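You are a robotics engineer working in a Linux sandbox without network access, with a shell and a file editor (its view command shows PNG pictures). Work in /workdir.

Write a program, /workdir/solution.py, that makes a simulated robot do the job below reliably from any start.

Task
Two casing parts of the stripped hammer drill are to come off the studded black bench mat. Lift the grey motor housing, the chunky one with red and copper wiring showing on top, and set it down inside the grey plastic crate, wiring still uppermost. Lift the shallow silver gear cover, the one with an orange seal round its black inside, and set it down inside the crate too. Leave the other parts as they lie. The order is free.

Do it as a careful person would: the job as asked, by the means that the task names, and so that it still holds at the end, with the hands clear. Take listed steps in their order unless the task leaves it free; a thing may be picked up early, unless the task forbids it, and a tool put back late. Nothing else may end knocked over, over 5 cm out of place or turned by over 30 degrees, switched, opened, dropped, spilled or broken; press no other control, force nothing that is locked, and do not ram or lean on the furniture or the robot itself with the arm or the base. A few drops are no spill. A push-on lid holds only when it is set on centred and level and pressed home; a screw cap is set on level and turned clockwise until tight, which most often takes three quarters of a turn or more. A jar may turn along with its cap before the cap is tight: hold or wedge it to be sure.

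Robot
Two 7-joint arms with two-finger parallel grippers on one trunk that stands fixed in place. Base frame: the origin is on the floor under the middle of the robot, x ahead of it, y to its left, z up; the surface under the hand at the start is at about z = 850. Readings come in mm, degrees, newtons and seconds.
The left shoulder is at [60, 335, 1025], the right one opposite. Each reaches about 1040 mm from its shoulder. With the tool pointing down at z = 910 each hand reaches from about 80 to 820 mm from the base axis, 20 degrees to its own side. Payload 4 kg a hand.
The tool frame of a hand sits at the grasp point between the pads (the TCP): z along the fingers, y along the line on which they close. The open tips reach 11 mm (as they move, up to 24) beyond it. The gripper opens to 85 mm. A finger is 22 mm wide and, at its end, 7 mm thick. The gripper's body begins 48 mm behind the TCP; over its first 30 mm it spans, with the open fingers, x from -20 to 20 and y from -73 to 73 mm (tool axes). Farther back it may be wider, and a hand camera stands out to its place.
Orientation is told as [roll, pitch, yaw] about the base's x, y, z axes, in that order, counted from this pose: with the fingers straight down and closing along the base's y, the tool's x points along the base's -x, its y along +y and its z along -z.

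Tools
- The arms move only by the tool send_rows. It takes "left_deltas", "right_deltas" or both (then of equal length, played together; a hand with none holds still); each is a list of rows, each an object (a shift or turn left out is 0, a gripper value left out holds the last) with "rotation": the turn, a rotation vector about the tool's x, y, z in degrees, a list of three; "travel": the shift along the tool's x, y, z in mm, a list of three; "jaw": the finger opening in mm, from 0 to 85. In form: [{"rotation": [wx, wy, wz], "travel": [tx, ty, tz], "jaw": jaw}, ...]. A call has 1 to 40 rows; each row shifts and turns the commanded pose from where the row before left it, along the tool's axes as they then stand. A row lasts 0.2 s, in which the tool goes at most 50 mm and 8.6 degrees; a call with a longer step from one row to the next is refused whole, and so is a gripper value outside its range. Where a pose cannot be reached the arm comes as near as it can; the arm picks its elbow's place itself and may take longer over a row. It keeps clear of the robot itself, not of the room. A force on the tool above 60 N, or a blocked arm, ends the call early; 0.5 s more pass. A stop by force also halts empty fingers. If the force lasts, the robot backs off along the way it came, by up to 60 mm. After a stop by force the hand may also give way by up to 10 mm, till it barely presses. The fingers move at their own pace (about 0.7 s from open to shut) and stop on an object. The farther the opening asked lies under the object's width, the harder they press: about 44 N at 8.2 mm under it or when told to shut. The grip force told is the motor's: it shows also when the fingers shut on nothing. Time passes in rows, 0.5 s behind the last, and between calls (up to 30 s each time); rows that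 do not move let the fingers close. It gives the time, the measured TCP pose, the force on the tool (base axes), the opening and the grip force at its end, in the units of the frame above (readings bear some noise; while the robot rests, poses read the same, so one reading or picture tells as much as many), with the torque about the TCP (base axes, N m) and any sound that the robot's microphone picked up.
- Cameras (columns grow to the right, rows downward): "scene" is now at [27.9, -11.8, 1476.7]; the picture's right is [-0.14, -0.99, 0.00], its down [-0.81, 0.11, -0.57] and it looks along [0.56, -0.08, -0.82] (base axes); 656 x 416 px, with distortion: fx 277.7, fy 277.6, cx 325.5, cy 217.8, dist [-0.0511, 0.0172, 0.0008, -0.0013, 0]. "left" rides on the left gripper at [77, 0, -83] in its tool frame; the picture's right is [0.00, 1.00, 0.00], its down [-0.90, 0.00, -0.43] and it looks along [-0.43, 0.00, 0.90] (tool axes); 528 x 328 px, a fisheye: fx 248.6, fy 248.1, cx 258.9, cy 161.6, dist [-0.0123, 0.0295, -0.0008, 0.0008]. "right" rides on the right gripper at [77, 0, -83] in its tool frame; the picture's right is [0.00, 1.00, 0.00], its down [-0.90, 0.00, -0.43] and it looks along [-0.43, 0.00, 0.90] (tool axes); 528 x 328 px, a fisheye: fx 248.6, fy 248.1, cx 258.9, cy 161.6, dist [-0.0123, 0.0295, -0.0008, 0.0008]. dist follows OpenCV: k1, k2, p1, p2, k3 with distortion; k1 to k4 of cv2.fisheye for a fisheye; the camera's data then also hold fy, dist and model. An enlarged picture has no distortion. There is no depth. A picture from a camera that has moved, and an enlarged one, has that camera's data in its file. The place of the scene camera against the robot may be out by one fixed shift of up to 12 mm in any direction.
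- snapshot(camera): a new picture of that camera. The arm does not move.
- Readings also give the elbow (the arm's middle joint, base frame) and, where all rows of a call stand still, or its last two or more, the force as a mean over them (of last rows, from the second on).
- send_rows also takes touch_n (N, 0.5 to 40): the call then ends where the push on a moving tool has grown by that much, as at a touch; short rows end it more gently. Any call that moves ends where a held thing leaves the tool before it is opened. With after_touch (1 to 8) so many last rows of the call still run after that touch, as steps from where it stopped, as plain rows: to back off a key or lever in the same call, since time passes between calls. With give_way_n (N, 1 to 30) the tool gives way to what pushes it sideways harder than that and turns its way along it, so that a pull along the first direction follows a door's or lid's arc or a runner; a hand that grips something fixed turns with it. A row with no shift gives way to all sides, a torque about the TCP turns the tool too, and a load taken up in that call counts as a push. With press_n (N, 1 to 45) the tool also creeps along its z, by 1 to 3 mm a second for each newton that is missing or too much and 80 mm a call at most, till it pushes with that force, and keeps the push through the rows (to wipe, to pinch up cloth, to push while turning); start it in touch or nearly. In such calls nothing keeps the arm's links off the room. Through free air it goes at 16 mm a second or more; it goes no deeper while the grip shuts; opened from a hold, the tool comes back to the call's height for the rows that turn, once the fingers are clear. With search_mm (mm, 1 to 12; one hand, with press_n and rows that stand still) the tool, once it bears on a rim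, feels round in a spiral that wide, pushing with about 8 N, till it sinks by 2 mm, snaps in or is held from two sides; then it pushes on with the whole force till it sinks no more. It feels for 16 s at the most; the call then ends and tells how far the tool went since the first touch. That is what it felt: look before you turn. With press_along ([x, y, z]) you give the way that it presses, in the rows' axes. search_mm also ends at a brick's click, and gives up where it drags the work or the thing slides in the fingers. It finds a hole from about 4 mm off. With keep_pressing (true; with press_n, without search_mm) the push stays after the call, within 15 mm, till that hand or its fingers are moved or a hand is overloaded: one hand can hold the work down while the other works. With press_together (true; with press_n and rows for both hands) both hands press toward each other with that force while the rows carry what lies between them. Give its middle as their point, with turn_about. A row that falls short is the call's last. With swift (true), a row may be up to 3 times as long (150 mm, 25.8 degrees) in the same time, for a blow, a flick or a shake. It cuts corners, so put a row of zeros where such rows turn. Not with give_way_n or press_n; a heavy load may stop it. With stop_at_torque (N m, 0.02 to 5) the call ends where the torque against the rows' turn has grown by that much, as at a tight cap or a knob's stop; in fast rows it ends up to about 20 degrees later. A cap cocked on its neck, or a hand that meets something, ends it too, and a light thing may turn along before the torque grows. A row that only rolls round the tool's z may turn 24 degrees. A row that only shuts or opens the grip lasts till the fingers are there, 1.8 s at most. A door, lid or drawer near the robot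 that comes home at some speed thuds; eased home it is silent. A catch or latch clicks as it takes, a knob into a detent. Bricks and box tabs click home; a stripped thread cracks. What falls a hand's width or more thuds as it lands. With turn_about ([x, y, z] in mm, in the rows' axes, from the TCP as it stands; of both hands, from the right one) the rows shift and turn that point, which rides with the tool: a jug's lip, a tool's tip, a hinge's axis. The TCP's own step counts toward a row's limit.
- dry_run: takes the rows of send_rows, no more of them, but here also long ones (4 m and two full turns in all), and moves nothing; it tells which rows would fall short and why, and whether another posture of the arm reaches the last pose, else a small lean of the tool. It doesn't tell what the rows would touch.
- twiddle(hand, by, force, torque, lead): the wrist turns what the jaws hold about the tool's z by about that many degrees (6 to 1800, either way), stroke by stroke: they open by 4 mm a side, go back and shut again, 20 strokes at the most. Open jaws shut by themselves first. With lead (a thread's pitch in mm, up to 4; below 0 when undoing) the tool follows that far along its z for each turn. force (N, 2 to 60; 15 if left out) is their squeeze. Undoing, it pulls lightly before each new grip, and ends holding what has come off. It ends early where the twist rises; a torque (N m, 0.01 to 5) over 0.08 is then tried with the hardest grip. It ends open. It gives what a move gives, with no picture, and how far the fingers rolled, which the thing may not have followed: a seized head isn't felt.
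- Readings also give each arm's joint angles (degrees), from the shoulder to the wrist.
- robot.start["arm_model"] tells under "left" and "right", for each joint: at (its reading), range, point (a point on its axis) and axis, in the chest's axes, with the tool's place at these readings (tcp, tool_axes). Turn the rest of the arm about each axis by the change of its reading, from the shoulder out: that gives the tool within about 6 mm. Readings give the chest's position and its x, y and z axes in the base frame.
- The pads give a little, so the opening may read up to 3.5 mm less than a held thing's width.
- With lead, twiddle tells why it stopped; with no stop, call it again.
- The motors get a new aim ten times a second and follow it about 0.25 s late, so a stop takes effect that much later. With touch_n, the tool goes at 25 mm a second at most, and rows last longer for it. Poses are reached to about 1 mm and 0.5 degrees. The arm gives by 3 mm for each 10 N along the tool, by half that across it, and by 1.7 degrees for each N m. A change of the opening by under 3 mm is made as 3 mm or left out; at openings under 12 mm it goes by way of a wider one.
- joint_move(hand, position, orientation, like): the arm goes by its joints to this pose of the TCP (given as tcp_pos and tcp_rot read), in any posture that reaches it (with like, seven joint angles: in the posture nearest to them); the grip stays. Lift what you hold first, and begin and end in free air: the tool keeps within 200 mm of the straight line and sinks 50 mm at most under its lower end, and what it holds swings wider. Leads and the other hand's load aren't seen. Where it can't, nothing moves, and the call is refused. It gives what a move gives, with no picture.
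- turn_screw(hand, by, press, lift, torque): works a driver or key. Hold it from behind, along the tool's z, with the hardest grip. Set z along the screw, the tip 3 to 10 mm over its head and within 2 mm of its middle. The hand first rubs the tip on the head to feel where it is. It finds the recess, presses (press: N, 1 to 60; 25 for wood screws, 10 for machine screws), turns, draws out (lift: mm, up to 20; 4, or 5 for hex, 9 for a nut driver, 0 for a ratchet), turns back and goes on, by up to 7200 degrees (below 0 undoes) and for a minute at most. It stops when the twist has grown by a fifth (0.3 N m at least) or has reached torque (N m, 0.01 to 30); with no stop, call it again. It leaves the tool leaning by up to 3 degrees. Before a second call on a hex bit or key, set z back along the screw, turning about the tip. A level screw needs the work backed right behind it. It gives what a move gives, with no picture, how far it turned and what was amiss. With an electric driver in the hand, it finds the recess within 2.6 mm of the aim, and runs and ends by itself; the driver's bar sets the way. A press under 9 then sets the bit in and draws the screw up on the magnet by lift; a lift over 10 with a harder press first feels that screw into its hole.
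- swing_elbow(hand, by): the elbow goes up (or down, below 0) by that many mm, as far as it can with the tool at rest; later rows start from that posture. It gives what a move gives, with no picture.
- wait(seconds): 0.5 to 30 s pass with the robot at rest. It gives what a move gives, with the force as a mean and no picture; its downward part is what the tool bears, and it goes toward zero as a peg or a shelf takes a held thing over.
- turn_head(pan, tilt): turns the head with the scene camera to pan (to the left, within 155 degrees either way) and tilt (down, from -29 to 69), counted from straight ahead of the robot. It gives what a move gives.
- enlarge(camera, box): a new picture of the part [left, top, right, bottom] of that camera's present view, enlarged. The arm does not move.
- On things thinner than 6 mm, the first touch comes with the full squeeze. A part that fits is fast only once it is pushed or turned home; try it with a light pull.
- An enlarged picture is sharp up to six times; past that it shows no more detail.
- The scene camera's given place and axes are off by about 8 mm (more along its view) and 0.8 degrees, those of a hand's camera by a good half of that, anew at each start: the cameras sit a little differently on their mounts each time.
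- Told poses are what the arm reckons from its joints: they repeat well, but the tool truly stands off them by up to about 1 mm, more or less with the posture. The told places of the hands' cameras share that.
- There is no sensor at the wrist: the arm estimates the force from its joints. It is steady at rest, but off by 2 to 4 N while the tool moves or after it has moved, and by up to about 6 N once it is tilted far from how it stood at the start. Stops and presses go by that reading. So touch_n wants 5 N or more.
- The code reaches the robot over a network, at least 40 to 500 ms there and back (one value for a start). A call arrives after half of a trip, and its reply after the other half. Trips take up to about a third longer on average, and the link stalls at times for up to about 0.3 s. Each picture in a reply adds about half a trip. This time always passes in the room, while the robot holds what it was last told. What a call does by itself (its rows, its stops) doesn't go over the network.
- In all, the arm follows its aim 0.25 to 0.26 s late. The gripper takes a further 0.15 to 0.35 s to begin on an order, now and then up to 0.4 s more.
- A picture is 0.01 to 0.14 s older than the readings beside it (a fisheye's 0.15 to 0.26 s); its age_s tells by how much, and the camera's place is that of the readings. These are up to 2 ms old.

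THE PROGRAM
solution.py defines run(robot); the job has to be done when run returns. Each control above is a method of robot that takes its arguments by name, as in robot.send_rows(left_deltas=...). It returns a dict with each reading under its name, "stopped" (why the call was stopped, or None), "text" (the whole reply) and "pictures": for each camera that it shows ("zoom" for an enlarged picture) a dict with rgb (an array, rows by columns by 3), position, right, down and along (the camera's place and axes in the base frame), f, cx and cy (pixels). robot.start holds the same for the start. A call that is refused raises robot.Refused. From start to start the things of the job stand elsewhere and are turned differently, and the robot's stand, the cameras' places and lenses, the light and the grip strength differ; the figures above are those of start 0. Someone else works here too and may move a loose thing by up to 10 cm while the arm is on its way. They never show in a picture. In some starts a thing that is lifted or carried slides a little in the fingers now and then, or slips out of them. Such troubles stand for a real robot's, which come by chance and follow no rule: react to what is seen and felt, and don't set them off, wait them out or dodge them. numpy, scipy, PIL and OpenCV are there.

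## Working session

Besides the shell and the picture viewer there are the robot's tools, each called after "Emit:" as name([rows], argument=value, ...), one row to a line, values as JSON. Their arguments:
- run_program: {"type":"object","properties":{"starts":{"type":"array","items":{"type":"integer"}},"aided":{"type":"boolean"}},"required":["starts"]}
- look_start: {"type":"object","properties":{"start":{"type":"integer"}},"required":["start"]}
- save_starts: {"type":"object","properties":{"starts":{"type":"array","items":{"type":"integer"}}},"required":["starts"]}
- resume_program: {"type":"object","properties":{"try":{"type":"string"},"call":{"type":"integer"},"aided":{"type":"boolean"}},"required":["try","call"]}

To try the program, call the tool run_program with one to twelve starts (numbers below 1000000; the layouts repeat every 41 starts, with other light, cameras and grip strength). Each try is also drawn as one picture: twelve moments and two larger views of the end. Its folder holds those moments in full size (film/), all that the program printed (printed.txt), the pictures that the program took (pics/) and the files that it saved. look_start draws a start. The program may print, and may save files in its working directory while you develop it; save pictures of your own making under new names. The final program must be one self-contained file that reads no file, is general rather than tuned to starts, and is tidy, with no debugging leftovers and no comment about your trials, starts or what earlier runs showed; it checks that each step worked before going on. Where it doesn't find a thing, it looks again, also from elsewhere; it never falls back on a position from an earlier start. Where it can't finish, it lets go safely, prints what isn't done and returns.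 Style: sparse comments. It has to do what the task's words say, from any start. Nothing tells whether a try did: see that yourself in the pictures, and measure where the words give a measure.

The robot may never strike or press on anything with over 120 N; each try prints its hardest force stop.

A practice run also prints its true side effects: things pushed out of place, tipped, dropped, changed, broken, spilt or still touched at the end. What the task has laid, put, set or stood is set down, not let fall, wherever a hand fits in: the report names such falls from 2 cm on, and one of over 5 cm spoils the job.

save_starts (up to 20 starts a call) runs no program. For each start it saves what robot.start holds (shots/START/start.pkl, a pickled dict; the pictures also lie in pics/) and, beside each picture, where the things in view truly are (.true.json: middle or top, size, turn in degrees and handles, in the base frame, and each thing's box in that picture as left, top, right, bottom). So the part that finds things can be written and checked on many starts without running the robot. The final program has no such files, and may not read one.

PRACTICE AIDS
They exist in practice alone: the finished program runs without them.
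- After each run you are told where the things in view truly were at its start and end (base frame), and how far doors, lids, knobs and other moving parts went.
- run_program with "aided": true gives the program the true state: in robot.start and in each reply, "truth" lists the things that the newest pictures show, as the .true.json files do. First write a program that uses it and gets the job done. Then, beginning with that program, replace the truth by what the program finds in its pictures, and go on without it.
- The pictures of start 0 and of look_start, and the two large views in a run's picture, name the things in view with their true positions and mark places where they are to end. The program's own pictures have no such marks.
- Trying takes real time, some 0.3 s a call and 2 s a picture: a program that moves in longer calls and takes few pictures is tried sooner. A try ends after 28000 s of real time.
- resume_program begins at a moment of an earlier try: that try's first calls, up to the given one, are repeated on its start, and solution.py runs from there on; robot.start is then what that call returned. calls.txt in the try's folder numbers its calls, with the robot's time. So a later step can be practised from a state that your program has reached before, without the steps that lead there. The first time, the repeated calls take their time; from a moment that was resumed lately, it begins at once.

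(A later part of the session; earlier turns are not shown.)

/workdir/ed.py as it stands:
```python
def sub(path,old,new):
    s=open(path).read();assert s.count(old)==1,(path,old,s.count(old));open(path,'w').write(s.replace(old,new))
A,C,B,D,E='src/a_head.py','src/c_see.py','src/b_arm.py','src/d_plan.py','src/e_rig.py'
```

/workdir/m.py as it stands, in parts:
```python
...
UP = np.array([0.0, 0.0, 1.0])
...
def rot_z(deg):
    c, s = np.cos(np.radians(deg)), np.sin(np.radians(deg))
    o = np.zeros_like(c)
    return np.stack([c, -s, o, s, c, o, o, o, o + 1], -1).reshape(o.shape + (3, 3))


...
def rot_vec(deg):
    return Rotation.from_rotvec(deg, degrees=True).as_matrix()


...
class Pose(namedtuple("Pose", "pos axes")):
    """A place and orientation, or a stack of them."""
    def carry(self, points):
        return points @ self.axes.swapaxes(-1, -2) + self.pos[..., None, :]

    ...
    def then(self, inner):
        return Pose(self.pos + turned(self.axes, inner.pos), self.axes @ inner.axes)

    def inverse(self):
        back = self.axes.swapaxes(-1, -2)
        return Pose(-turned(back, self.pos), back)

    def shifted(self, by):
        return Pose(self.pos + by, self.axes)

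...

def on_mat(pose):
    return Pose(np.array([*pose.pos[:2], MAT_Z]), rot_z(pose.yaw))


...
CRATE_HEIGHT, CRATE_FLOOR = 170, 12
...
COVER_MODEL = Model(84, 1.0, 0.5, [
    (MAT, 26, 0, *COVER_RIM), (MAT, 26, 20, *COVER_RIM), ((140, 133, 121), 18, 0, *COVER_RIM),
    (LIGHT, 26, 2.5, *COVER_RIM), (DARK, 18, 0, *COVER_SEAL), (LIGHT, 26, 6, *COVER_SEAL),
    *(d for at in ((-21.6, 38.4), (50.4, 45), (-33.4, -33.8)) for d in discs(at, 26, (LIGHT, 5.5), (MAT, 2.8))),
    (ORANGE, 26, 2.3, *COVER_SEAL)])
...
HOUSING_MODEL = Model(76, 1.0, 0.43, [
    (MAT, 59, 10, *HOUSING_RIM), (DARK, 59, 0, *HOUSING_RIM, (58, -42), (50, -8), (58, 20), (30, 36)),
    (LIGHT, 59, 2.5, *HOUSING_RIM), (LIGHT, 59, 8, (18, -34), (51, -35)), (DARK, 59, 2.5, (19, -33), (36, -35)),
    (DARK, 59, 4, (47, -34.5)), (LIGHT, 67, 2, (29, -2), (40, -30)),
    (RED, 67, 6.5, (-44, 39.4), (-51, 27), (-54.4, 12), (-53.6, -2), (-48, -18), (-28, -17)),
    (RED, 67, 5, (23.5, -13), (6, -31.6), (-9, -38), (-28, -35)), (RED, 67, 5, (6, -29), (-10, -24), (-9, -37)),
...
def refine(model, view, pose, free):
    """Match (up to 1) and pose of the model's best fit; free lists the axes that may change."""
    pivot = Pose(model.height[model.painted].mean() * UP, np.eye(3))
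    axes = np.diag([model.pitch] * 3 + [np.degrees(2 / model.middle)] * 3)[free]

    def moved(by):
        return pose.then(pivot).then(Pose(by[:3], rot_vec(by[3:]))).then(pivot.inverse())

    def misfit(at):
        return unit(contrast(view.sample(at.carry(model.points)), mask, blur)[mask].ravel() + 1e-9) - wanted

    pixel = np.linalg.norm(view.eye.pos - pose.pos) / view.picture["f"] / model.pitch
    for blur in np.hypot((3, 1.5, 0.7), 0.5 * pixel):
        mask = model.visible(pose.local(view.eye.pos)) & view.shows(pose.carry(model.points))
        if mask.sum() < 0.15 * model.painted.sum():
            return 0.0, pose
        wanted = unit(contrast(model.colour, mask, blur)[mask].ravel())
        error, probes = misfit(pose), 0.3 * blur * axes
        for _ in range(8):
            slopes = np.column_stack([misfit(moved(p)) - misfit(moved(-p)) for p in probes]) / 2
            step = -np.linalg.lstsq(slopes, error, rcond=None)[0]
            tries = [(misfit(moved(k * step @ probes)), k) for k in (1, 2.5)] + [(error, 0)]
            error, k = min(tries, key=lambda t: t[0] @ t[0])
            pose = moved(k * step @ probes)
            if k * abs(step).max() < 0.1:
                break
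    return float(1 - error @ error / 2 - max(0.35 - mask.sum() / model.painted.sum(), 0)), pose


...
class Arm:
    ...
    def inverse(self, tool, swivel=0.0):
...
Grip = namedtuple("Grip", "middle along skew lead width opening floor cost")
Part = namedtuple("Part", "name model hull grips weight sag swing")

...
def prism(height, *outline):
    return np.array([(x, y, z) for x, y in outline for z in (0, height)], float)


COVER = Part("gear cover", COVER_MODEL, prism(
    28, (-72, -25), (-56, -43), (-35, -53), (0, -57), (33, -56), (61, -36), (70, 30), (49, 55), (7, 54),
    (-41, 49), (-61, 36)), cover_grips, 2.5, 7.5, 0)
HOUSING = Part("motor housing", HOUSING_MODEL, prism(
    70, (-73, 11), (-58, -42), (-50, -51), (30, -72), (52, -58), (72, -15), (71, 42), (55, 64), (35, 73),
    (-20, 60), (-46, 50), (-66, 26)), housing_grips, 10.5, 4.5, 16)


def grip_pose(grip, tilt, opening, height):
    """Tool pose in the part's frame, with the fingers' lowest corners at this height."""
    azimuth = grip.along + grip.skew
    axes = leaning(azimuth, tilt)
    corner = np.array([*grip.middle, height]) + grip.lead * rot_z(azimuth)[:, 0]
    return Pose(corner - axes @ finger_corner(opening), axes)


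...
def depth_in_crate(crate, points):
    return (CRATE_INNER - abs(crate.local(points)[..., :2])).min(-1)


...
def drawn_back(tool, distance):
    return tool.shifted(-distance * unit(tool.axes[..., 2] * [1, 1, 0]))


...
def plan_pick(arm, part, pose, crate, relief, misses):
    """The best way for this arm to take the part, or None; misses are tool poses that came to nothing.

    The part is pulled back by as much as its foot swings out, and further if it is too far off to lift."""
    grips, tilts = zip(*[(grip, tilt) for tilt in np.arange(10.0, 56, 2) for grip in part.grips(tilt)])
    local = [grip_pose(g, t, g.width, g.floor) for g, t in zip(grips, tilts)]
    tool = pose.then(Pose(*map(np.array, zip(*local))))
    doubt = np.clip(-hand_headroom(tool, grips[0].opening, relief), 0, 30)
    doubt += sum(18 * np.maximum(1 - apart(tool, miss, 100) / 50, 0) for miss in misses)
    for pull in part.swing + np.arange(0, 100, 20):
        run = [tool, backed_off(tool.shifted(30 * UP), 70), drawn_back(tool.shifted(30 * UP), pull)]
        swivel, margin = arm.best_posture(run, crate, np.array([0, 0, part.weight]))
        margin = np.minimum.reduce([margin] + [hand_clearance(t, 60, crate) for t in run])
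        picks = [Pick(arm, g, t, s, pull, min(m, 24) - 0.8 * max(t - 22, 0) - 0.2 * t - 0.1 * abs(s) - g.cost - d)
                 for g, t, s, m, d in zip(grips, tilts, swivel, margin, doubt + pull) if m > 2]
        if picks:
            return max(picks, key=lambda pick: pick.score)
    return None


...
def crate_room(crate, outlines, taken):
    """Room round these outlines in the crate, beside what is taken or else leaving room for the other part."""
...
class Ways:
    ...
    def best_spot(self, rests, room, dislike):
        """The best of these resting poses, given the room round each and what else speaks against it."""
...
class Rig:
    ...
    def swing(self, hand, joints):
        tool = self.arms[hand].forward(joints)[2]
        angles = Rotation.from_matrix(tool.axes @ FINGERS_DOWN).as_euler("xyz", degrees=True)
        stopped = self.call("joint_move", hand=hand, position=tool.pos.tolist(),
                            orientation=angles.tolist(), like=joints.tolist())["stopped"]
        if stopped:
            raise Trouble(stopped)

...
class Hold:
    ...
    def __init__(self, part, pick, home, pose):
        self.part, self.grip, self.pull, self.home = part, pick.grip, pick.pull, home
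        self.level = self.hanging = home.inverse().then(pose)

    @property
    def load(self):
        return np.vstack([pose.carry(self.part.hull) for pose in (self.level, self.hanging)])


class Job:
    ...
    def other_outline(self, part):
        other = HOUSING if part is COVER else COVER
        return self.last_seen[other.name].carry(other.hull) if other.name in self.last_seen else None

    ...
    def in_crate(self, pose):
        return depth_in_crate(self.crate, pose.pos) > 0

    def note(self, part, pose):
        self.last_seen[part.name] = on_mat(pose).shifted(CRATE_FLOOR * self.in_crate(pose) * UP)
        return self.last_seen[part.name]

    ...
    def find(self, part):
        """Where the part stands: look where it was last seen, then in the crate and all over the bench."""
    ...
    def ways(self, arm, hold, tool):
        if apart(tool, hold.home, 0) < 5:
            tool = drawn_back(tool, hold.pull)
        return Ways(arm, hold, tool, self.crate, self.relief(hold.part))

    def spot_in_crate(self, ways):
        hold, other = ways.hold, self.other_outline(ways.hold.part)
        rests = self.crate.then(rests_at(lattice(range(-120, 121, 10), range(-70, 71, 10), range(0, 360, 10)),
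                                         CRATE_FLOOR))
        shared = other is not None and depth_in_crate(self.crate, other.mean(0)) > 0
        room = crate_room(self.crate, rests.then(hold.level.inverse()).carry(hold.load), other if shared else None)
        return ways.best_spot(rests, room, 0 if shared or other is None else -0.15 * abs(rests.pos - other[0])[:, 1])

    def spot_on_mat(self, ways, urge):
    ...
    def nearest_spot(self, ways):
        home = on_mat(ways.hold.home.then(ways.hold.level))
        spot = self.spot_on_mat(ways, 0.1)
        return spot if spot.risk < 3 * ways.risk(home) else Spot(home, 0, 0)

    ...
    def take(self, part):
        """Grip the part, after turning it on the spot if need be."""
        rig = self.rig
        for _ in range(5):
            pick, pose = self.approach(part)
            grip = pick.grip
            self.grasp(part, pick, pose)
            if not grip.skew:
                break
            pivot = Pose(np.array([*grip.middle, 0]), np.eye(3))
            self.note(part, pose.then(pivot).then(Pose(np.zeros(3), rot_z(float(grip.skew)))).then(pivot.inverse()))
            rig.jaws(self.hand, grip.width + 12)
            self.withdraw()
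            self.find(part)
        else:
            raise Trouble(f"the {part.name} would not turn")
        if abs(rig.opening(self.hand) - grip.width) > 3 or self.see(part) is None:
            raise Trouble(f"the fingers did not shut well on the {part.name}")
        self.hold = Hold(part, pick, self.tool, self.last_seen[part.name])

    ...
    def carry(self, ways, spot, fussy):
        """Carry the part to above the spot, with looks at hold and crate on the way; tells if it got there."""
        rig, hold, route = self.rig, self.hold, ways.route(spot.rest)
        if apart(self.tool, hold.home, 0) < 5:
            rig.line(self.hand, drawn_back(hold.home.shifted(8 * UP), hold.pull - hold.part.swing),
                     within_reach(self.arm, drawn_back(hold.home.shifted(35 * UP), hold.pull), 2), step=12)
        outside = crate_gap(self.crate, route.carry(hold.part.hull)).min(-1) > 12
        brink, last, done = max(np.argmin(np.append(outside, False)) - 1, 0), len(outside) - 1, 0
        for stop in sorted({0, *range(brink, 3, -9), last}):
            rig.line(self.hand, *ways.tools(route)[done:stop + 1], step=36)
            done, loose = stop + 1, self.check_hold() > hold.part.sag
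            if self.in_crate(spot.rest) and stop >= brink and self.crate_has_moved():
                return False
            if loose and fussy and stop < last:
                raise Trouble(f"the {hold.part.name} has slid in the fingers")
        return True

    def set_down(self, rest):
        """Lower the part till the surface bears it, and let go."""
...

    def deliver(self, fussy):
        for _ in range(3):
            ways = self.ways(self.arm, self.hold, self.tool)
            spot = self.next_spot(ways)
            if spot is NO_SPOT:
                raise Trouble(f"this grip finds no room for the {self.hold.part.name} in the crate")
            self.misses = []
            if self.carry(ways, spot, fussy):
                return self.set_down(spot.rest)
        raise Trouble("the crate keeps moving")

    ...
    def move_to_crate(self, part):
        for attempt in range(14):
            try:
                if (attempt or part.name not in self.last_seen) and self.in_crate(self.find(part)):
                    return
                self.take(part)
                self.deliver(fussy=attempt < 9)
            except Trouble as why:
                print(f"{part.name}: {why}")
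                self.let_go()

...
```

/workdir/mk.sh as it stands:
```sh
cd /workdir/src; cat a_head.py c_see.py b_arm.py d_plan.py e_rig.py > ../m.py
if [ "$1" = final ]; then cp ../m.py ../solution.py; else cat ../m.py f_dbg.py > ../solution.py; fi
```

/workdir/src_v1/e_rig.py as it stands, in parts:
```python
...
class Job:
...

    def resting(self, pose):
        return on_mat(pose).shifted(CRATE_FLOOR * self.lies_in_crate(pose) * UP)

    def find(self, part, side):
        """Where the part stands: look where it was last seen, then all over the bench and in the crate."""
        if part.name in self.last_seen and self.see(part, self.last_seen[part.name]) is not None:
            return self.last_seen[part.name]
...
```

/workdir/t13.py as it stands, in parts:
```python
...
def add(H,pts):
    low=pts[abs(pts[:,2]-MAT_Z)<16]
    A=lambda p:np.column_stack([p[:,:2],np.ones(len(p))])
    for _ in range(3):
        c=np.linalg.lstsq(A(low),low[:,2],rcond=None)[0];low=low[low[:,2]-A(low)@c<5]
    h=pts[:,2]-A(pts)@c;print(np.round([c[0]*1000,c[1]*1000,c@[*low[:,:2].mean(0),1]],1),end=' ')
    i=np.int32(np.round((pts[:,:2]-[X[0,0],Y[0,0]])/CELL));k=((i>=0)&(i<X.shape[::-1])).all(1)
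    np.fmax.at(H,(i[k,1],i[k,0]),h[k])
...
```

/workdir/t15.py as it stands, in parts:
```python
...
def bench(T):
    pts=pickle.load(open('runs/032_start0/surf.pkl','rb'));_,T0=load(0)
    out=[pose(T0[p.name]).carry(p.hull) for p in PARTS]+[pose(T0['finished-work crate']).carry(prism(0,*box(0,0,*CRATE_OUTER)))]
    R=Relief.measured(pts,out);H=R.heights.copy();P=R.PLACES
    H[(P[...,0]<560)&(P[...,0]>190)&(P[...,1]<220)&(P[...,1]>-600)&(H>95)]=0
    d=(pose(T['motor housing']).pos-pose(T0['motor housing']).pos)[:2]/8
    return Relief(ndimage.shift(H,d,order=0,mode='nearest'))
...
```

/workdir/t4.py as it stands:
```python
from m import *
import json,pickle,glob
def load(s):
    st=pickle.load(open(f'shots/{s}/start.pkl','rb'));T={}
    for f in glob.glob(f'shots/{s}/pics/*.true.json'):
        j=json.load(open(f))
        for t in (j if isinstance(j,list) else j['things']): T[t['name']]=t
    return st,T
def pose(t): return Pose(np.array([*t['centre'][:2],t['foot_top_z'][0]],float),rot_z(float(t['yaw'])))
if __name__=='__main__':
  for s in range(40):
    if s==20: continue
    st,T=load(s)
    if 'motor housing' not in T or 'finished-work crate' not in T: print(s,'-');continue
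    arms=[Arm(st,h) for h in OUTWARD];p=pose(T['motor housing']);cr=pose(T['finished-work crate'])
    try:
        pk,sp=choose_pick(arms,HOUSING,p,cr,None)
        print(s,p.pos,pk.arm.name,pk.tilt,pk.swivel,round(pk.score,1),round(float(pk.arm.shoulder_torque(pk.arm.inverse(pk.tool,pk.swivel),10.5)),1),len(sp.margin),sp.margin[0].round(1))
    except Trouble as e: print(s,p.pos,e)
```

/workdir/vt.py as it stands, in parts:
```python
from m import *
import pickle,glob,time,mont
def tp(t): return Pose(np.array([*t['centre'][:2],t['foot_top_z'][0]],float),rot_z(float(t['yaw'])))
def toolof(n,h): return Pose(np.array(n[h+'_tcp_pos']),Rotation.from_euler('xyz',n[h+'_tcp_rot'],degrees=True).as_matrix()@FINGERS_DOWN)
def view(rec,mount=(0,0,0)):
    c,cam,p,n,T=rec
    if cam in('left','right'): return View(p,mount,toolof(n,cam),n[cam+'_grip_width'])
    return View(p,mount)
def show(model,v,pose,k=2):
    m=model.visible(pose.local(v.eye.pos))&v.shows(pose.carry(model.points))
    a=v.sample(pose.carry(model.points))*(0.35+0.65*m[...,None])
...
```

```bash
cd /workdir && python - <<'E'
import json,glob
seen=set()
for f in sorted(glob.glob('shots/13/pics/*.true.json')+glob.glob('shots/0/pics/*.true.json')):
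    d=json.load(open(f))
    for t in (d if isinstance(d,list) else d.get('things',[])):
        if t['name'] in('motor housing','gear cover') and t['name'] not in seen: seen.add(t['name']);print(t)
E
ls v | head -50; cat recon.py | head -30
```

```text
{'name': 'motor housing', 'centre': [822.0, 186.0, 894.0], 'size': [144.0, 144.0, 88.0], 'yaw': -90.0, 'tilt': 0, 'foot_top_z': [850.0, 938.0], 'box': [54, 249, 109, 286]}
{'name': 'gear cover', 'centre': [849.0, -136.0, 865.0], 'size': [141.0, 113.0, 31.0], 'yaw': -120.0, 'tilt': 0, 'foot_top_z': [850.0, 881.0], 'box': [-6, 245, 34, 286]}
a.png
b.png
hm_c.png
hm_h.png
m0.png
m1.png
m2.png
m3.png
m4.png
m5.png
m6.png
plans.pkl
import pickle,cv2,numpy as np,sys,mont
from lib import *
from scipy.optimize import least_squares
from scipy.sparse import lil_matrix
V=pickle.load(open('views.pkl','rb'))
def ray(c,uv):
    x=(uv[:,0]-c['cx'])/c['f'];y=(uv[:,1]-c['cy'])/c['f']
    d=x[:,None]*c['right']+y[:,None]*c['down']+c['along'];return d/np.linalg.norm(d,axis=1,keepdims=True)
def tri(p1,d1,p2,d2):
    w=p2-p1;b=(d1*d2).sum(1);e=d1@w;f=d2@w
    t=(e-b*f)/(1-b*b);s=(b*e-f)/(1-b*b)
    A=p1+t[:,None]*d1;B=p2+s[:,None]*d2
    return (A+B)/2,A-B
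def adj(c,x):
    M=np.stack([c['right'],c['down'],c['along']],1);U,_,W=np.linalg.svd(M);M=U@W
    M2=M@Rot.from_rotvec(np.radians(x[3:6])).as_matrix()
    return dict(c,position=c['position']+M@x[:3],right=M2[:,0],down=M2[:,1],along=M2[:,2])
res={}
def rho(z):
    t=1+z;o=np.array([2*(t**.5-1),t**-.5,-.5*t**-1.5]);n=6+6*13+1
    o[0,-n:]=z[-n:]*3;o[1,-n:]=3;o[2,-n:]=0
    return o
for name,vs in [('h',V[:13]),('c',V[13:])]:
    C=[v[3] for v in vs]
    sift=cv2.SIFT_create(contrastThreshold=0.02)
    F=[sift.detectAndCompute(cv2.cvtColor(c['rgb'],cv2.COLOR_RGB2GRAY),None) for c in C]
    P=[]
    for i in range(len(C)):
        for j in range(i):
            if np.linalg.norm(C[i]['position']-C[j]['position'])<30: continue
```

View /workdir/v/hm_h.png

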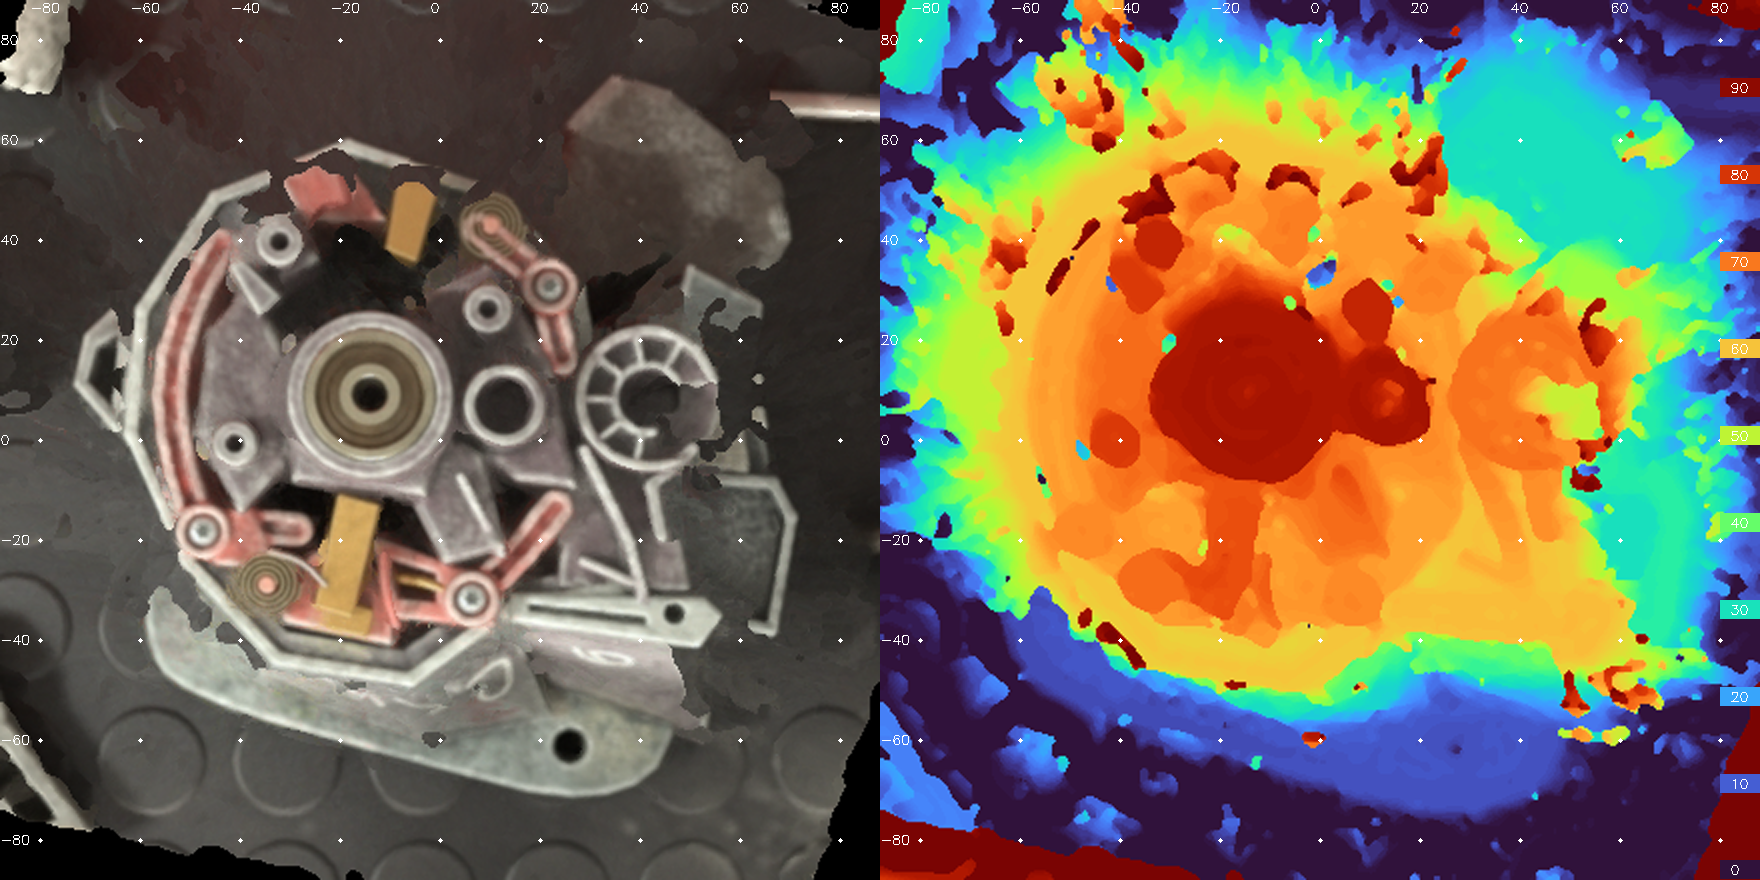

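```bash
cd /workdir && python - <<'E'
import pickle,numpy as np
p=pickle.load(open('probe.pkl','rb'));print(type(p));print(str(p)[:2500])
E
ls runs/00[4-7]*/ runs/00[4-7]*/printed.txt; head -c 2500 runs/004_start3/printed.txt
```

```text
<class 'list'>
[('left', -62, -20, array([-61.91784444, -19.52627944,  53.53439026]), array([ 0.1, -1.2,  2.7])), ('left', -54, -20, array([-55.21784444, -19.02627944,  57.83439026]), array([-2.4,  1.4, -0.7])), ('left', -46, -20, array([-45.71784444, -18.52627944,  66.23439026]), array([-2.5, -0.4,  1.2])), ('left', -38, -20, array([-37.41784444, -19.62627944,  71.83439026]), array([0. , 1.4, 0.2])), ('left', -30, -20, array([-29.91784444, -19.82627944,  70.03439026]), array([-0.5, -1. ,  1.1])), ('left', -22, -20, array([-22.51784444, -19.22627944,  78.53439026]), array([0.2, 0.4, 0.4])), ('left', -14, -20, array([-13.81784444, -19.52627944,  80.33439026]), array([-0.6, -1. ,  1.5])), ('left', -6, -20, array([ -6.11784444, -20.42627944,  79.53439026]), array([0.7, 0.8, 2.6])), ('left', 2, -20, array([  1.68215556, -19.32627944,  78.93439026]), array([-0.3, -1.9,  1.2])), ('left', 10, -20, array([ 10.08215556, -19.52627944,  76.73439026]), array([-1.1, -0.9,  2.2])), ('left', 18, -20, array([ 17.78215556, -19.72627944,  77.33439026]), array([ 0. , -1.2,  4.5])), ('left', 26, -20, array([ 26.28215556, -19.02627944,  75.53439026]), array([-0.7, -0.2,  0.1])), ('left', 34, -20, array([ 33.18215556, -19.52627944,  62.03439026]), array([0.9, 1.7, 2.5])), ('left', 42, -20, array([ 41.78215556, -19.22627944,  64.53439026]), array([ 0.7, -0.9,  3.6])), ('left', 50, -20, array([ 49.78215556, -18.62627944,  64.33439026]), array([-0.6, -1.1,  1.5])), ('left', 58, -20, array([ 57.78215556, -20.02627944,  61.83439026]), array([-0.9, -0.5,  1.4])),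 ('left', -62, -8, array([-63.91784444,  -6.32627944,  54.03439026]), array([-0.1, -1.2,  2.1])), ('left', -54, -8, array([-55.81784444,  -6.72627944,  56.73439026]), array([0. , 1.9, 3.9])), ('left', -46, -8, array([-44.31784444,  -7.52627944,  72.93439026]), array([ 0.2, -0.8,  3.1])), ('left', -38, -8, array([-37.91784444,  -7.92627944,  78.23439026]), array([0.4, 1.4, 0.3])), ('left', -30, -8, array([-29.61784444,  -7.12627944,  79.13439026]), array([ 0.1, -3. ,  0.8])), ('left', -22, -8, array([-22.11784444,  -8.42627944,  84.23439026]), array([ 0.1, -0.2,  1.5])), ('left', -14, -8, array([-14.01784444,  -7.82627944,  86.83439026]), array([-0.4,  1.4,  3.6])), ('left', -6, -8, array([-6.71784444, -8.02627944, 86.83439026]), array([-1.5, -1.4,  0.9])), ('left', 2, -8, array([ 2.68215556, -7.52627944, 85.33439026]), array([ 0.1,  0. , -0.2])), ('left', 10, -8, array([ 9.58215556, -7.92627944, 82.53439026]), array([0. , 0.8, 2. ])), ('lef
runs/004_start3/printed.txt
runs/005_start3/printed.txt
runs/006_start3/printed.txt
runs/007_start11/printed.txt
runs/007_start24/printed.txt

runs/004_start3/:
calls.txt
film
film.png
pics
printed.txt
solution.py

runs/005_start3/:
calls.txt
film
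film.png
pics
printed.txt
solution.py
views.pkl

runs/006_start3/:
calls.txt
film
film.png
pics
printed.txt
probe.pkl
solution.py

runs/007_start11/:
calls.txt
film
film.png
pics
pics.pkl
printed.txt
solution.py

runs/007_start24/:
calls.txt
film
film.png
pics
pics.pkl
printed.txt
solution.py
dict_keys(['motor housing', 'parts crate', 'gear cover', 'hammer cord', 'finished-work crate', 'press ram', 'cord clamp', '27 mm case screw', 'wired suppressor', 'hammer plug', 'oval bearing flange', 'small digital scale tare button', 'small digital scale', 'hammer rear handle', 'face gear', 'hammer trigger'])
5.72 times; it has an f, cx and cy of its own {'position': array([  22.5,  -27.8, 1475.2]), 'right': array([-0.3347, -0.9423,  0.    ]), 'down': array([-0.7833,  0.2782, -0.5559]), 'along': array([ 0.5238, -0.1861, -0.8313]), 'f': 1963.7, 'cx': 1395.5, 'cy': 692.2, 'age_s': 0.124} (418, 656, 3)
5.82 times; it has an f, cx and cy of its own {'position': array([  22.5,  -27.9, 1475.2]), 'right': array([-0.3347, -0.9423,  0.    ]), 'down': array([-0.7833,  0.2782, -0.5559]), 'along': array([ 0.5238, -0.1861, -0.8313]), 'f': 2000.7, 'cx': 643.1, 'cy': 849.3, 'age_s': 0.13} (418, 656, 3)
go left [ 500  400 1100] [  0. -10.   0.] -> [499.4, 399.7, 1100.3] [0.1, -9.9, -0.3] None [16.0, 11.5, 33.3, 86.0, -9.2, 74.9, -161.9] []
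go left [ 712.  186. 1034.] [  0. -25. -10.] -> [713.7, 187.8, 1035.0] [0.0, -25.0, -9.7] None [26.6, 34.2, 25.9, 68.9, -18.2, 55.3, -171.1] []
time_s: 5.2
left_tcp_pos: [713.7, 187.8, 1035.0]
left_tcp_rot: [0.0, -25.0, -9.7]
left_force: [-1.4, 1.8, -1.1]
left_moment: [-0.22, -0.15, -0.17]
left_grip_width: 85.2
left_grip_force: 0.0
left_joint angles: [26.6, 34.2, 25.9, 68.9, -18.2, 55.3, -171.1]
left_elbow: [276.2, 227.7, 1370.8]
right_tcp_pos: [450.2, -422.1, 1156.5]
right_tcp_rot: [-0.1, -0.1, 0.0]
right_force: [0.1, 0.0, 1.7]
right_moment: [0.19, -0.07, 0.26]
right_grip_width: 85.2
right_grip_force: 0.1
right_joint angles: [32.2, 18.1, 67.0, 74.1, -16.7, 98.1, -148.7]
right_elbow: [179.9, -265.1, 1422.9]
left joints allow a turn about the tool's z of: [360.0, -20.0]
chest position: [0.2, 0.1, 1024.8]
chest axes: [[1.0, 0.0, 0.0], [0.0, 1.0, 0.0], [0.0, 0.0, 1.0]]
head pan, tilt: [-19.6, 56.2]
go left [ 742.  186. 1004.] [ -0. -30. -10.] -> [741.8, 187.3, 1003.3] [-0.1, -30.0, -10.0] None [26.9, 36.5, 26.9, 73.5, -23.5, 44.4, -166.2] []
go left [ 682.  186. 1034.] [  0. -25. -10.] -> [682.6, 184.1, 1033.9] [0.2, -25.2, -10.1] None [31.6, 30.4, 29.9, 76.5, -19.3, 52.1, -169.8] []
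jm left [ 712.  186. 1024.] [  0.  35. 170.] -> [712.0, 185.7, 1023.5] [0.3, 35.0, 170.2] None [-6.9, 32.3, -33.0, 82.9, 34.7, 37.6, -28.5]
```

```bash
cd /workdir && cat > /tmp/e3.py <<'E'
import sys;sys.path.insert(0,'/workdir')
from ed import *
sub(A,'''def on_mat(pose):''','''def turn_about(point, degrees):
    axes = rot_vec(degrees)
    return Pose(point - axes @ point, axes)


def on_mat(pose):''')
sub(C,'''    pivot = Pose(model.height[model.painted].mean() * UP, np.eye(3))
''','''    pivot = model.height[model.painted].mean() * UP
''')
sub(C,'pose.then(pivot).then(Pose(by[:3], rot_vec(by[3:]))).then(pivot.inverse())','pose.then(turn_about(pivot, by[3:]).shifted(by[:3]))')
sub(D,'"name model hull grips weight sag swing"','"name model hull grips weight sag hang"')
sub(D,'cover_grips, 2.5, 7.5, 0)','cover_grips, 2.5, 7.5, turn_about((-29.5, 14.2, 22), (4.5, 6.6, 0)))')
sub(D,'housing_grips, 10.5, 4.5, 16)','housing_grips, 10.5, 4.5, turn_about((-4.8, 8.6, 78), (12, 0, 0)))')
sub(D,'''    for pull in part.swing + np.arange(0, 100, 20):''','''    for pull in swing(part) + np.arange(0, 100, 20):''')
sub(D,'''def grip_pose(''','''def swing(part):
    """How far the part's foot swings out, ahead of the fingers, as it comes to hang from them."""
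    return max(part.hang.pos[1], 0) if part is HOUSING else 0.0


def grip_pose(''')
sub(E,'''        self.level = self.hanging = home.inverse().then(pose)
''','''        self.level = home.inverse().then(pose)
        self.hanging = self.level.then(part.hang)
''')
sub(E,'hold.pull - hold.part.swing','hold.pull - swing(hold.part)')
sub(E,'''    def note(self, part, pose):
        self.last_seen[part.name] = on_mat(pose).shifted(CRATE_FLOOR * self.in_crate(pose) * UP)
''','''    def resting(self, pose):
        return on_mat(pose).shifted(CRATE_FLOOR * self.in_crate(pose) * UP)

    def note(self, part, pose):
        self.last_seen[part.name] = self.resting(pose)
''')
sub(E,'''    def spot_in_crate(self, ways):
        hold, other = ways.hold, self.other_outline(ways.hold.part)
''','''    def room_in_crate(self, part, outlines):
        other = self.other_outline(part)
        shared = other is not None and depth_in_crate(self.crate, other.mean(0)) > 0
        return crate_room(self.crate, outlines, other if shared else None)

    def spot_in_crate(self, ways):
        """The first part leaves the end that is nearer to the housing's side of the bench."""
        hold = ways.hold
''')
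sub(E,'''        shared = other is not None and depth_in_crate(self.crate, other.mean(0)) > 0
        room = crate_room(self.crate, rests.then(hold.level.inverse()).carry(hold.load), other if shared else None)
        return ways.best_spot(rests, room, 0 if shared or other is None else -0.15 * abs(rests.pos - other[0])[:, 1])
''','''        room = self.room_in_crate(hold.part, rests.then(hold.level.inverse()).carry(hold.load))
        other = self.other_outline(hold.part)
        return ways.best_spot(rests, room, 0 if other is None else -0.15 * abs(rests.pos - other[0])[:, 1])
''')
sub(E,'''        """The first part leaves the end that is nearer to the housing's side of the bench."""
''','')
sub(E,'''        home = on_mat(ways.hold.home.then(ways.hold.level))
''','''        home = self.resting(drawn_back(ways.hold.home, ways.hold.pull).then(ways.hold.level))
''')
sub(E,'''            pivot = Pose(np.array([*grip.middle, 0]), np.eye(3))
            self.note(part, pose.then(pivot).then(Pose(np.zeros(3), rot_z(float(grip.skew)))).then(pivot.inverse()))
''','''            self.note(part, pose.then(turn_about((*grip.middle, 0), grip.skew * UP)))
''')
sub(E,'''    def deliver(self, fussy):
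''','''    def deliver(self, fussy):
        part = self.hold.part
        here = self.last_seen[part.name]
        if self.in_crate(here) and self.room_in_crate(part, here.carry(part.hull)) > -4:
            return self.set_down(here)
''')
sub(E,'no room for the {self.hold.part.name} in','no room for the {part.name} in')
sub(E,'''        for attempt in range(14):
            try:
                if (attempt or part.name not in self.last_seen) and self.in_crate(self.find(part)):
                    return
                self.take(part)
                self.deliver(fussy=attempt < 9)
''','''        """Keep at it till the part has been set down in the crate; one that fell in is taken up again."""
        was_set_down = False
        for attempt in range(16):
            try:
                if (attempt or part.name not in self.last_seen) and self.in_crate(self.find(part)) and was_set_down:
                    return
                was_set_down = False
                self.take(part)
                self.deliver(fussy=attempt < 9)
                was_set_down = True
''')
# plain field rather than a derived one
sub(D,'''def swing(part):
    """How far the part's foot swings out, ahead of the fingers, as it comes to hang from them."""
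    return max(part.hang.pos[1], 0) if part is HOUSING else 0.0


''','')
sub(D,'swing(part) + np','part.swing + np')
sub(E,'swing(hold.part)','hold.part.swing')
sub(D,'"name model hull grips weight sag hang"','"name model hull grips weight hang swing sag"')
s=open(D).read()
a=s.index('COVER = Part(');b=s.index('def grip_pose(')
s=s[:a]+'''# hang: how a lifted part tips in the fingers; swing: how far that brings its foot ahead; sag: the most it may sink.
COVER = Part("gear cover", COVER_MODEL, prism(
    28, (-72, -25), (-56, -43), (-35, -53), (0, -57), (33, -56), (61, -36), (70, 30), (49, 55), (7, 54),
    (-41, 49), (-61, 36)),
    cover_grips, weight=2.5, hang=turn_about((-29.5, 14.2, 22), (4.5, 6.6, 0)), swing=0, sag=7.5)
HOUSING = Part("motor housing", HOUSING_MODEL, prism(
    70, (-73, 11), (-58, -42), (-50, -51), (30, -72), (52, -58), (72, -15), (71, 42), (55, 64), (35, 73),
    (-20, 60), (-46, 50), (-66, 26)),
    housing_grips, weight=10.5, hang=turn_about((-4.8, 8.6, 78), (12, 0, 0)), swing=16, sag=4.5)


'''+s[b:]
open(D,'w').write(s)
E
python /tmp/e3.py && sh mk.sh && time python t15.py
```

```text
 0 || l46s r36s r36>(360,-420) m27 r315 L620 pm17  || l36>(410,20) m32 r526 L808 pm13 l10>(350,-230) m16 r305 L272 pm11 
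 1 || r44>(470,-420) m30 r317 L596 pm13  || l52>(450,20) m34 r533 L792 pm22 r10>(440,-250) m30 r314 L285 pm51 
 2 || r22s r26>(498,-358) m31 r320 L489 pm28  || l24>(340,-303) m29 r511 L1170 pm20 
 3 || r18s r22>(310,-420) m27 r314 L567 pm27  || l24>(360,-260) m29 r496 L1092 pm16 
 4 || r36s r36>(497,-378) m23 r299 L471 pm24  || l36>(370,-60) m31 r537 L899 pm19 r10>(325,-360) m31 r315 L319 pm31 
 5 || r42s r42>(564,-462) m30 r347 L554 pm11  || l52>(450,-140) m30 r550 L952 pm7 r10>(407,-403) m30 r309 L277 pm30 
 6 || r30s r26s r28>(360,-420) m31 r321 L611 pm23  || l36>(410,20) m32 r526 L808 pm13 l10>(350,-230) m16 r305 L272 pm11 
 7 || r34s r38>(333,-433) m27 r323 L695 pm25  || l36>(390,0) m28 r535 L867 pm13 l10>(333,-253) m26 r337 L281 pm10 
 8 || l52s r40s r40>(399,-391) m33 r323 L637 pm18  || l50>(370,40) m27 r537 L870 pm17 l10>(353,-223) m35 r314 L280 pm10 
 9 || r48s r44s r42>(543,-397) m23 r301 L513 pm11  || l52>(470,-80) m30 r546 L894 pm7 r10>(375,-371) m29 r317 L327 pm34 
10 || l46>(488,-356) m24 r310 L543 pm8  || l34>(390,-40) m32 r538 L906 pm20 r10>(327,-359) m31 r317 L343 pm32 
11 || l48>(432,-336) m30 r303 L513 pm4  || l36>(350,-60) m34 r538 L908 pm13 r10>(283,-356) m26 r364 L325 pm35 
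12 || r16>(350,-470) m31 r309 L563 pm27  || l26>(320,-310) m31 r492 L1098 pm14 
13 || r36s r38>(393,-381) m33 r316 L630 pm25  || l54>(390,60) m33 r524 L751 pm14 l10>(359,-210) m31 r300 L292 pm17 
14 || r20>(410,-470) m33 r311 L567 pm27  || l40>(410,-20) m31 r521 L798 pm12 r10>(380,-300) m30 r315 L310 pm27 
15 || r34>(531,-468) m31 r321 L498 pm13  || l40>(390,-160) m31 r540 L940 pm12 r10>(371,-483) m31 r311 L342 pm39 
16 || l42>(630,-280) m30 r368 L302 pm14 r10>(359,-447) m30 r293 L373 pm43  || l36>(370,0) m30 r530 L841 pm10 l10>(293,-255) m16 r306 L281 pm10 
17 || r42s r46>(530,-329) m20 r303 L505 pm16  || l34>(410,0) m37 r533 L864 pm20 r10>(368,-277) m32 r315 L290 pm56 
18 || r24>(310,-420) m29 r318 L613 pm14  || l24>(360,-260) m31 r496 L1092 pm16 
19 || r46s r46>(400,-420) m25 r320 L656 pm7  || l52>(450,20) m34 r533 L792 pm22 r10>(450,-250) m31 r314 L285 pm51 
21 || r36s r36>(350,-420) m31 r323 L619 pm23  || l24>(320,-260) m31 r492 L1098 pm16 
22 || r26>(360,-420) m31 r314 L601 pm22  || l36>(410,20) m32 r526 L808 pm13 l10>(350,-230) m16 r305 L272 pm12 
23 || r34>(360,-420) m31 r329 L630 pm25  || l36>(410,20) m32 r526 L808 pm13 l10>(350,-230) m16 r305 L272 pm11 
24 || r48s r54>(613,-416) m15 r337 L464 pm4  || l52>(450,-100) m32 r547 L912 pm7 r10>(440,-390) m31 r305 L307 pm34 
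25 || r20s l36>(630,-220) m22 r358 L220 pm19 l18>(320,-190) m26 r281 L321 pm12  || l24>(350,80) m34 r520 L784 pm20 r10>(350,-350) m30 r542 L480 pm48 
26 || r18s l40>(690,-220) m19 r356 L210 pm12 r10>(420,-370) m31 r285 L357 pm40  || l36>(410,80) m32 r521 L784 pm10 l10>(370,-200) m35 r311 L287 pm15 
27 || r30>(522,-339) m31 r297 L418 pm25  || l36>(450,-60) m30 r537 L880 pm20 r10>(352,-330) m29 r322 L316 pm57 
28 || r28>(406,-443) m33 r320 L633 pm24  || l34>(410,0) m37 r533 L864 pm20 r10>(373,-273) m31 r312 L286 pm56 
29 || r28s r22s r36s r36>(410,-420) m27 r314 L600 pm19  || l52>(450,20) m34 r533 L792 pm22 r10>(450,-250) m31 r314 L285 pm51 
30 || r34>(483,-411) m29 r326 L512 pm28  || l36>(450,-80) m29 r540 L901 pm20 r10>(329,-352) m31 r319 L324 pm44 
31 || r42>(589,-401) m30 r317 L441 pm11  || l52>(470,-100) m32 r549 L914 pm7 r10>(423,-380) m31 r315 L318 pm33 
32 || r36>(400,-420) m31 r310 L583 pm25  || l36>(410,20) m32 r526 L808 pm13 l10>(350,-230) m16 r305 L272 pm11 
33 || r16>(410,-470) m33 r305 L534 pm32  || l40>(410,-20) m31 r521 L798 pm12 r10>(380,-300) m30 r315 L310 pm27 
34 || r42>(360,-420) m27 r315 L625 pm14  || l36>(410,20) m32 r526 L808 pm13 l10>(350,-230) m16 r305 L272 pm11 
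35 || l32s l42s l42>(252,-323) m27 r327 L588 pm13  || l26>(305,-164) m31 r481 L952 pm14 
36 || r50s r50s r48>(790,-260) m22 r356 L223 pm14 r22>(496,-336) m31 r276 L313 pm26  || l52>(430,-40) m34 r540 L877 pm25 r10>(336,-351) m32 r350 L354 pm31 
37 || r36s r38>(406,-381) m33 r314 L573 pm25  || l54>(390,60) m33 r524 L751 pm14 l10>(387,-212) m26 r299 L287 pm10 
38 || r34>(495,-440) m24 r322 L509 pm23  || l36>(390,-120) m30 r543 L949 pm19 r10>(324,-419) m30 r316 L320 pm35 
39 || r34s r38>(360,-420) m27 r317 L613 pm23  || l36>(410,20) m32 r526 L808 pm13 l10>(350,-230) m16 r305 L272 pm11 
real	3m58.705s
user	6m30.799s
sys	0m34.555s
```

Emit:
run_program(starts=[82,106,107])

```text
start 82: the program ran to its end; ended at 594 s after 263 calls; force stops 0; side effects: none; picture: runs/039_start82/film.png
truly, at the start (base frame, mm): motor housing middle [822.0, 186.0, 894.0], turned -90.0 degrees; parts crate top [390.0, -330.0, 862.0], turned -90.0 degrees; gear cover middle [849.0, -136.0, 865.0], turned -120.0 degrees; finished-work crate middle [390.0, -330.0, 935.0], turned -90.0 degrees; hammer cord middle [580.0, 426.0, 862.0]; small digital scale tare button middle [389.0, 635.0, 759.0], slid to -0.0 (shut 0.0, open 2.0); small digital scale middle [475.0, 690.0, 749.0], turned -90.0 degrees; cord clamp middle [654.0, 380.0, 853.0], turned -90.0 degrees; 22 mm case screw middle [708.0, 385.0, 854.0], turned -22.0 degrees; hammer plug middle [537.0, 265.0, 866.0], turned -60.0 degrees; 24 mm case screw middle [708.0, 368.0, 854.0], turned -143.0 degrees; 27 mm case screw middle [702.0, 345.0, 854.0], turned 81.0 degrees; 22 mm case screw middle [719.0, 352.0, 854.0], turned 163.0 degrees; wired suppressor middle [765.0, 395.0, 857.0], turned -90.0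 degrees; oval bearing flange middle [739.0, 359.0, 856.0], turned -90.0 degrees; press ram middle [690.0, -620.0, 1042.0], slid to 0.0 (shut 0.0, open 32.0)
truly, at the end (base frame, mm): motor housing middle [383.0, -260.0, 906.0], turned -55.0 degrees; parts crate top [390.0, -330.0, 862.0], turned -90.0 degrees; gear cover middle [423.0, -422.0, 877.0], turned 0.0 degrees; scorched armature middle [320.0, -850.0, 871.0], turned -90.0 degrees; new armature middle [395.0, -850.0, 871.0], turned -90.0 degrees; grease brush middle [245.0, -870.0, 858.0], turned -90.0 degrees; face gear middle [405.0, -660.0, 857.0], turned -90.0 degrees; ball bearing started in its seat middle [525.0, -700.0, 872.0], slid to 0.0 (shut 0.0, open 6.0); motor end shield middle [525.0, -700.0, 860.0], turned -90.0 degrees; fuse test key middle [521.0, -906.0, 880.0], slid to -0.0 (shut 0.0, open 2.0)
truly, parts that move: small digital scale tare button slides from 0 (shut) to 2 (open) mm: -0 at the start, -0 to -0 on the way, -0 at the end; press ram slides from 0 (shut) to 32 (open) mm: 0 at the start, 0 to 0 on the way, 0 at the end; crank gear in the case turns from 0 (shut) to 360 (open) degrees: -0 at the start, -0 to -0 on the way, -0 at the end; ball bearing started in its seat slides from 0 (shut) to 6 (open) mm: 0 at the start, 0 to 0 on the way, 0 at the end; fuse test key slides from 0 (shut) to 2 (open) mm: -0 at the start, -0 to -0 on the way, -0 at the end; hammer armature turns from 0 (shut) to 360 (open) degrees: -0 at the start, -0 to -0 on the way, -0 at the end; bit case lid turns from 0 (shut) to 170 (open) degrees: -0 at the start, -0 to -0 on the way, -0 at the end; press lever turns from 0 (shut) to 140 (open) degrees: -0 at the start, -0 to -0 on the way, -0 at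 the end
gear cover: stopped in row 3 (right hand): the held thing left the tool; the commanded pose is now the measured one
gear cover: stopped in row 4 (right hand): the held thing left the tool; the commanded pose is now the measured one
motor housing: the motor housing has slid in the fingers
motor housing: stopped in row 17 (right hand): the held thing left the tool; the commanded pose is now the measured one
motor housing: the motor housing has slid in the fingers
stopped in row 8 (right hand): the held thing left the tool; the commanded pose is now the measured one
The gear cover and the motor housing stand in the crate.

start 106: the program ran to its end; ended at 464 s after 251 calls; force stops 0; side effects: none; picture: runs/039_start106/film.png
truly, at the start (base frame, mm): motor housing middle [872.0, 186.0, 894.0], turned -90.0 degrees; parts crate top [513.0, -391.0, 862.0], turned 15.0 degrees; gear cover middle [954.0, -136.0, 865.0], turned -97.0 degrees; finished-work crate middle [513.0, -391.0, 935.0], turned 15.0 degrees; hammer cord middle [630.0, 426.0, 862.0]; small digital scale tare button middle [439.0, 635.0, 759.0], slid to -0.0 (shut 0.0, open 2.0); small digital scale middle [525.0, 690.0, 749.0], turned -90.0 degrees; cord clamp middle [704.0, 380.0, 853.0], turned -90.0 degrees; hammer plug middle [587.0, 265.0, 866.0], turned -60.0 degrees; 27 mm case screw middle [752.0, 345.0, 854.0], turned 81.0 degrees
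truly, at the end (base frame, mm): motor housing middle [441.0, -376.0, 906.0], turned -137.0 degrees; parts crate top [513.0, -391.0, 862.0], turned 15.0 degrees; gear cover middle [609.0, -406.0, 877.0], turned -66.0 degrees; scorched armature middle [370.0, -850.0, 871.0], turned -90.0 degrees; grease brush middle [295.0, -870.0, 858.0], turned -90.0 degrees; new armature middle [445.0, -850.0, 871.0], turned -90.0 degrees; face gear middle [455.0, -660.0, 857.0], turned -90.0 degrees
truly, parts that move: small digital scale tare button slides from 0 (shut) to 2 (open) mm: -0 at the start, -0 to -0 on the way, -0 at the end; crank gear in the case turns from 0 (shut) to 360 (open) degrees: -0 at the start, -0 to -0 on the way, -0 at the end; hammer armature turns from 0 (shut) to 360 (open) degrees: -0 at the start, -0 to -0 on the way, -0 at the end; bit case lid turns from 0 (shut) to 170 (open) degrees: -0 at the start, -0 to -0 on the way, -0 at the end; press ram slides from 0 (shut) to 32 (open) mm: 0 at the start, 0 to 0 on the way, 0 at the end; press lever turns from 0 (shut) to 140 (open) degrees: -0 at the start, -0 to -0 on the way, -0 at the end; ball bearing started in its seat slides from 0 (shut) to 6 (open) mm: 0 at the start, 0 to 0 on the way, 0 at the end; sander switch slides from 0 (shut) to 7 (open) mm: 0 at the start, 0 to 0 on the way, 0 at the end
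motor housing: the motor housing has slid in the fingers
stopped in row 1 (left hand): the held thing left the tool; the commanded pose is now the measured one
motor housing: stopped in row 4 (right hand): the held thing left the tool; the commanded pose is now the measured one
motor housing: stopped in row 5 (right hand): the held thing left the tool; the commanded pose is now the measured one
motor housing: stopped in row 1 (right hand): the held thing left the tool; the commanded pose is now the measured one
motor housing: stopped in row 1 (right hand): the held thing left the tool; the commanded pose is now the measured one
The gear cover and the motor housing stand in the crate.

start 107: the program ran to its end; ended at 336 s after 167 calls; force stops 0; side effects: none; picture: runs/039_start107/film.png
truly, at the start (base frame, mm): motor housing middle [772.0, 236.0, 894.0], turned -90.0 degrees; parts crate top [340.0, -280.0, 862.0], turned -90.0 degrees; gear cover middle [812.0, -98.0, 865.0], turned -140.0 degrees; finished-work crate middle [340.0, -280.0, 935.0], turned -90.0 degrees; hammer cord middle [530.0, 476.0, 862.0]; cord clamp middle [604.0, 430.0, 853.0], turned -90.0 degrees; press ram middle [640.0, -570.0, 1042.0], slid to 0.0 (shut 0.0, open 32.0); 22 mm case screw middle [658.0, 435.0, 854.0], turned -22.0 degrees; 24 mm case screw middle [658.0, 418.0, 854.0], turned -143.0 degrees; hammer plug middle [487.0, 315.0, 866.0], turned -60.0 degrees; small digital scale tare button middle [339.0, 685.0, 759.0], slid to -0.0 (shut 0.0, open 2.0); 22 mm case screw middle [669.0, 402.0, 854.0], turned 163.0 degrees; oval bearing flange middle [689.0, 409.0, 856.0], turned -90.0 degrees; small digital scale middle [425.0, 740.0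, 749.0], turned -90.0 degrees; wired suppressor middle [715.0, 445.0, 857.0], turned -90.0 degrees; face gear middle [355.0, -610.0, 857.0], turned -90.0 degrees
truly, at the end (base frame, mm): motor housing middle [308.0, -326.0, 906.0], turned -180.0 degrees; parts crate top [340.0, -280.0, 862.0], turned -90.0 degrees; gear cover middle [324.0, -183.0, 877.0], turned 160.0 degrees; scorched armature middle [270.0, -800.0, 871.0], turned -90.0 degrees; new armature middle [345.0, -800.0, 871.0], turned -90.0 degrees; grease brush middle [195.0, -820.0, 858.0], turned -90.0 degrees; face gear middle [355.0, -610.0, 857.0], turned -90.0 degrees; fuse test key middle [471.0, -856.0, 880.0], slid to -0.0 (shut 0.0, open 2.0); ball bearing started in its seat middle [475.0, -650.0, 872.0], slid to 0.0 (shut 0.0, open 6.0); motor end shield middle [475.0, -650.0, 860.0], turned -90.0 degrees; press ram middle [640.0, -570.0, 1042.0], slid to 0.0 (shut 0.0, open 32.0); cartridge fuse middle [460.0, -939.0, 855.0], turned -90.0 degrees; press lever middle [707.0, -620.0, 1176.0], turned to -0.0 degrees (shut 0.0, open 140.0)
truly, parts that move: press ram slides from 0 (shut) to 32 (open) mm: 0 at the start, 0 to 0 on the way, 0 at the end; small digital scale tare button slides from 0 (shut) to 2 (open) mm: -0 at the start, -0 to -0 on the way, -0 at the end; ball bearing started in its seat slides from 0 (shut) to 6 (open) mm: 0 at the start, 0 to 0 on the way, 0 at the end; press lever turns from 0 (shut) to 140 (open) degrees: -0 at the start, -0 to -0 on the way, -0 at the end; fuse test key slides from 0 (shut) to 2 (open) mm: -0 at the start, -0 to -0 on the way, -0 at the end; crank gear in the case turns from 0 (shut) to 360 (open) degrees: -0 at the start, -0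 to -0 on the way, -0 at the end; hammer armature turns from 0 (shut) to 360 (open) degrees: -0 at the start, -0 to -0 on the way, -0 at the end; bit case lid turns from 0 (shut) to 170 (open) degrees: -0 at the start, -0 to -0 on the way, -0 at the end
The gear cover and the motor housing stand in the crate.
```

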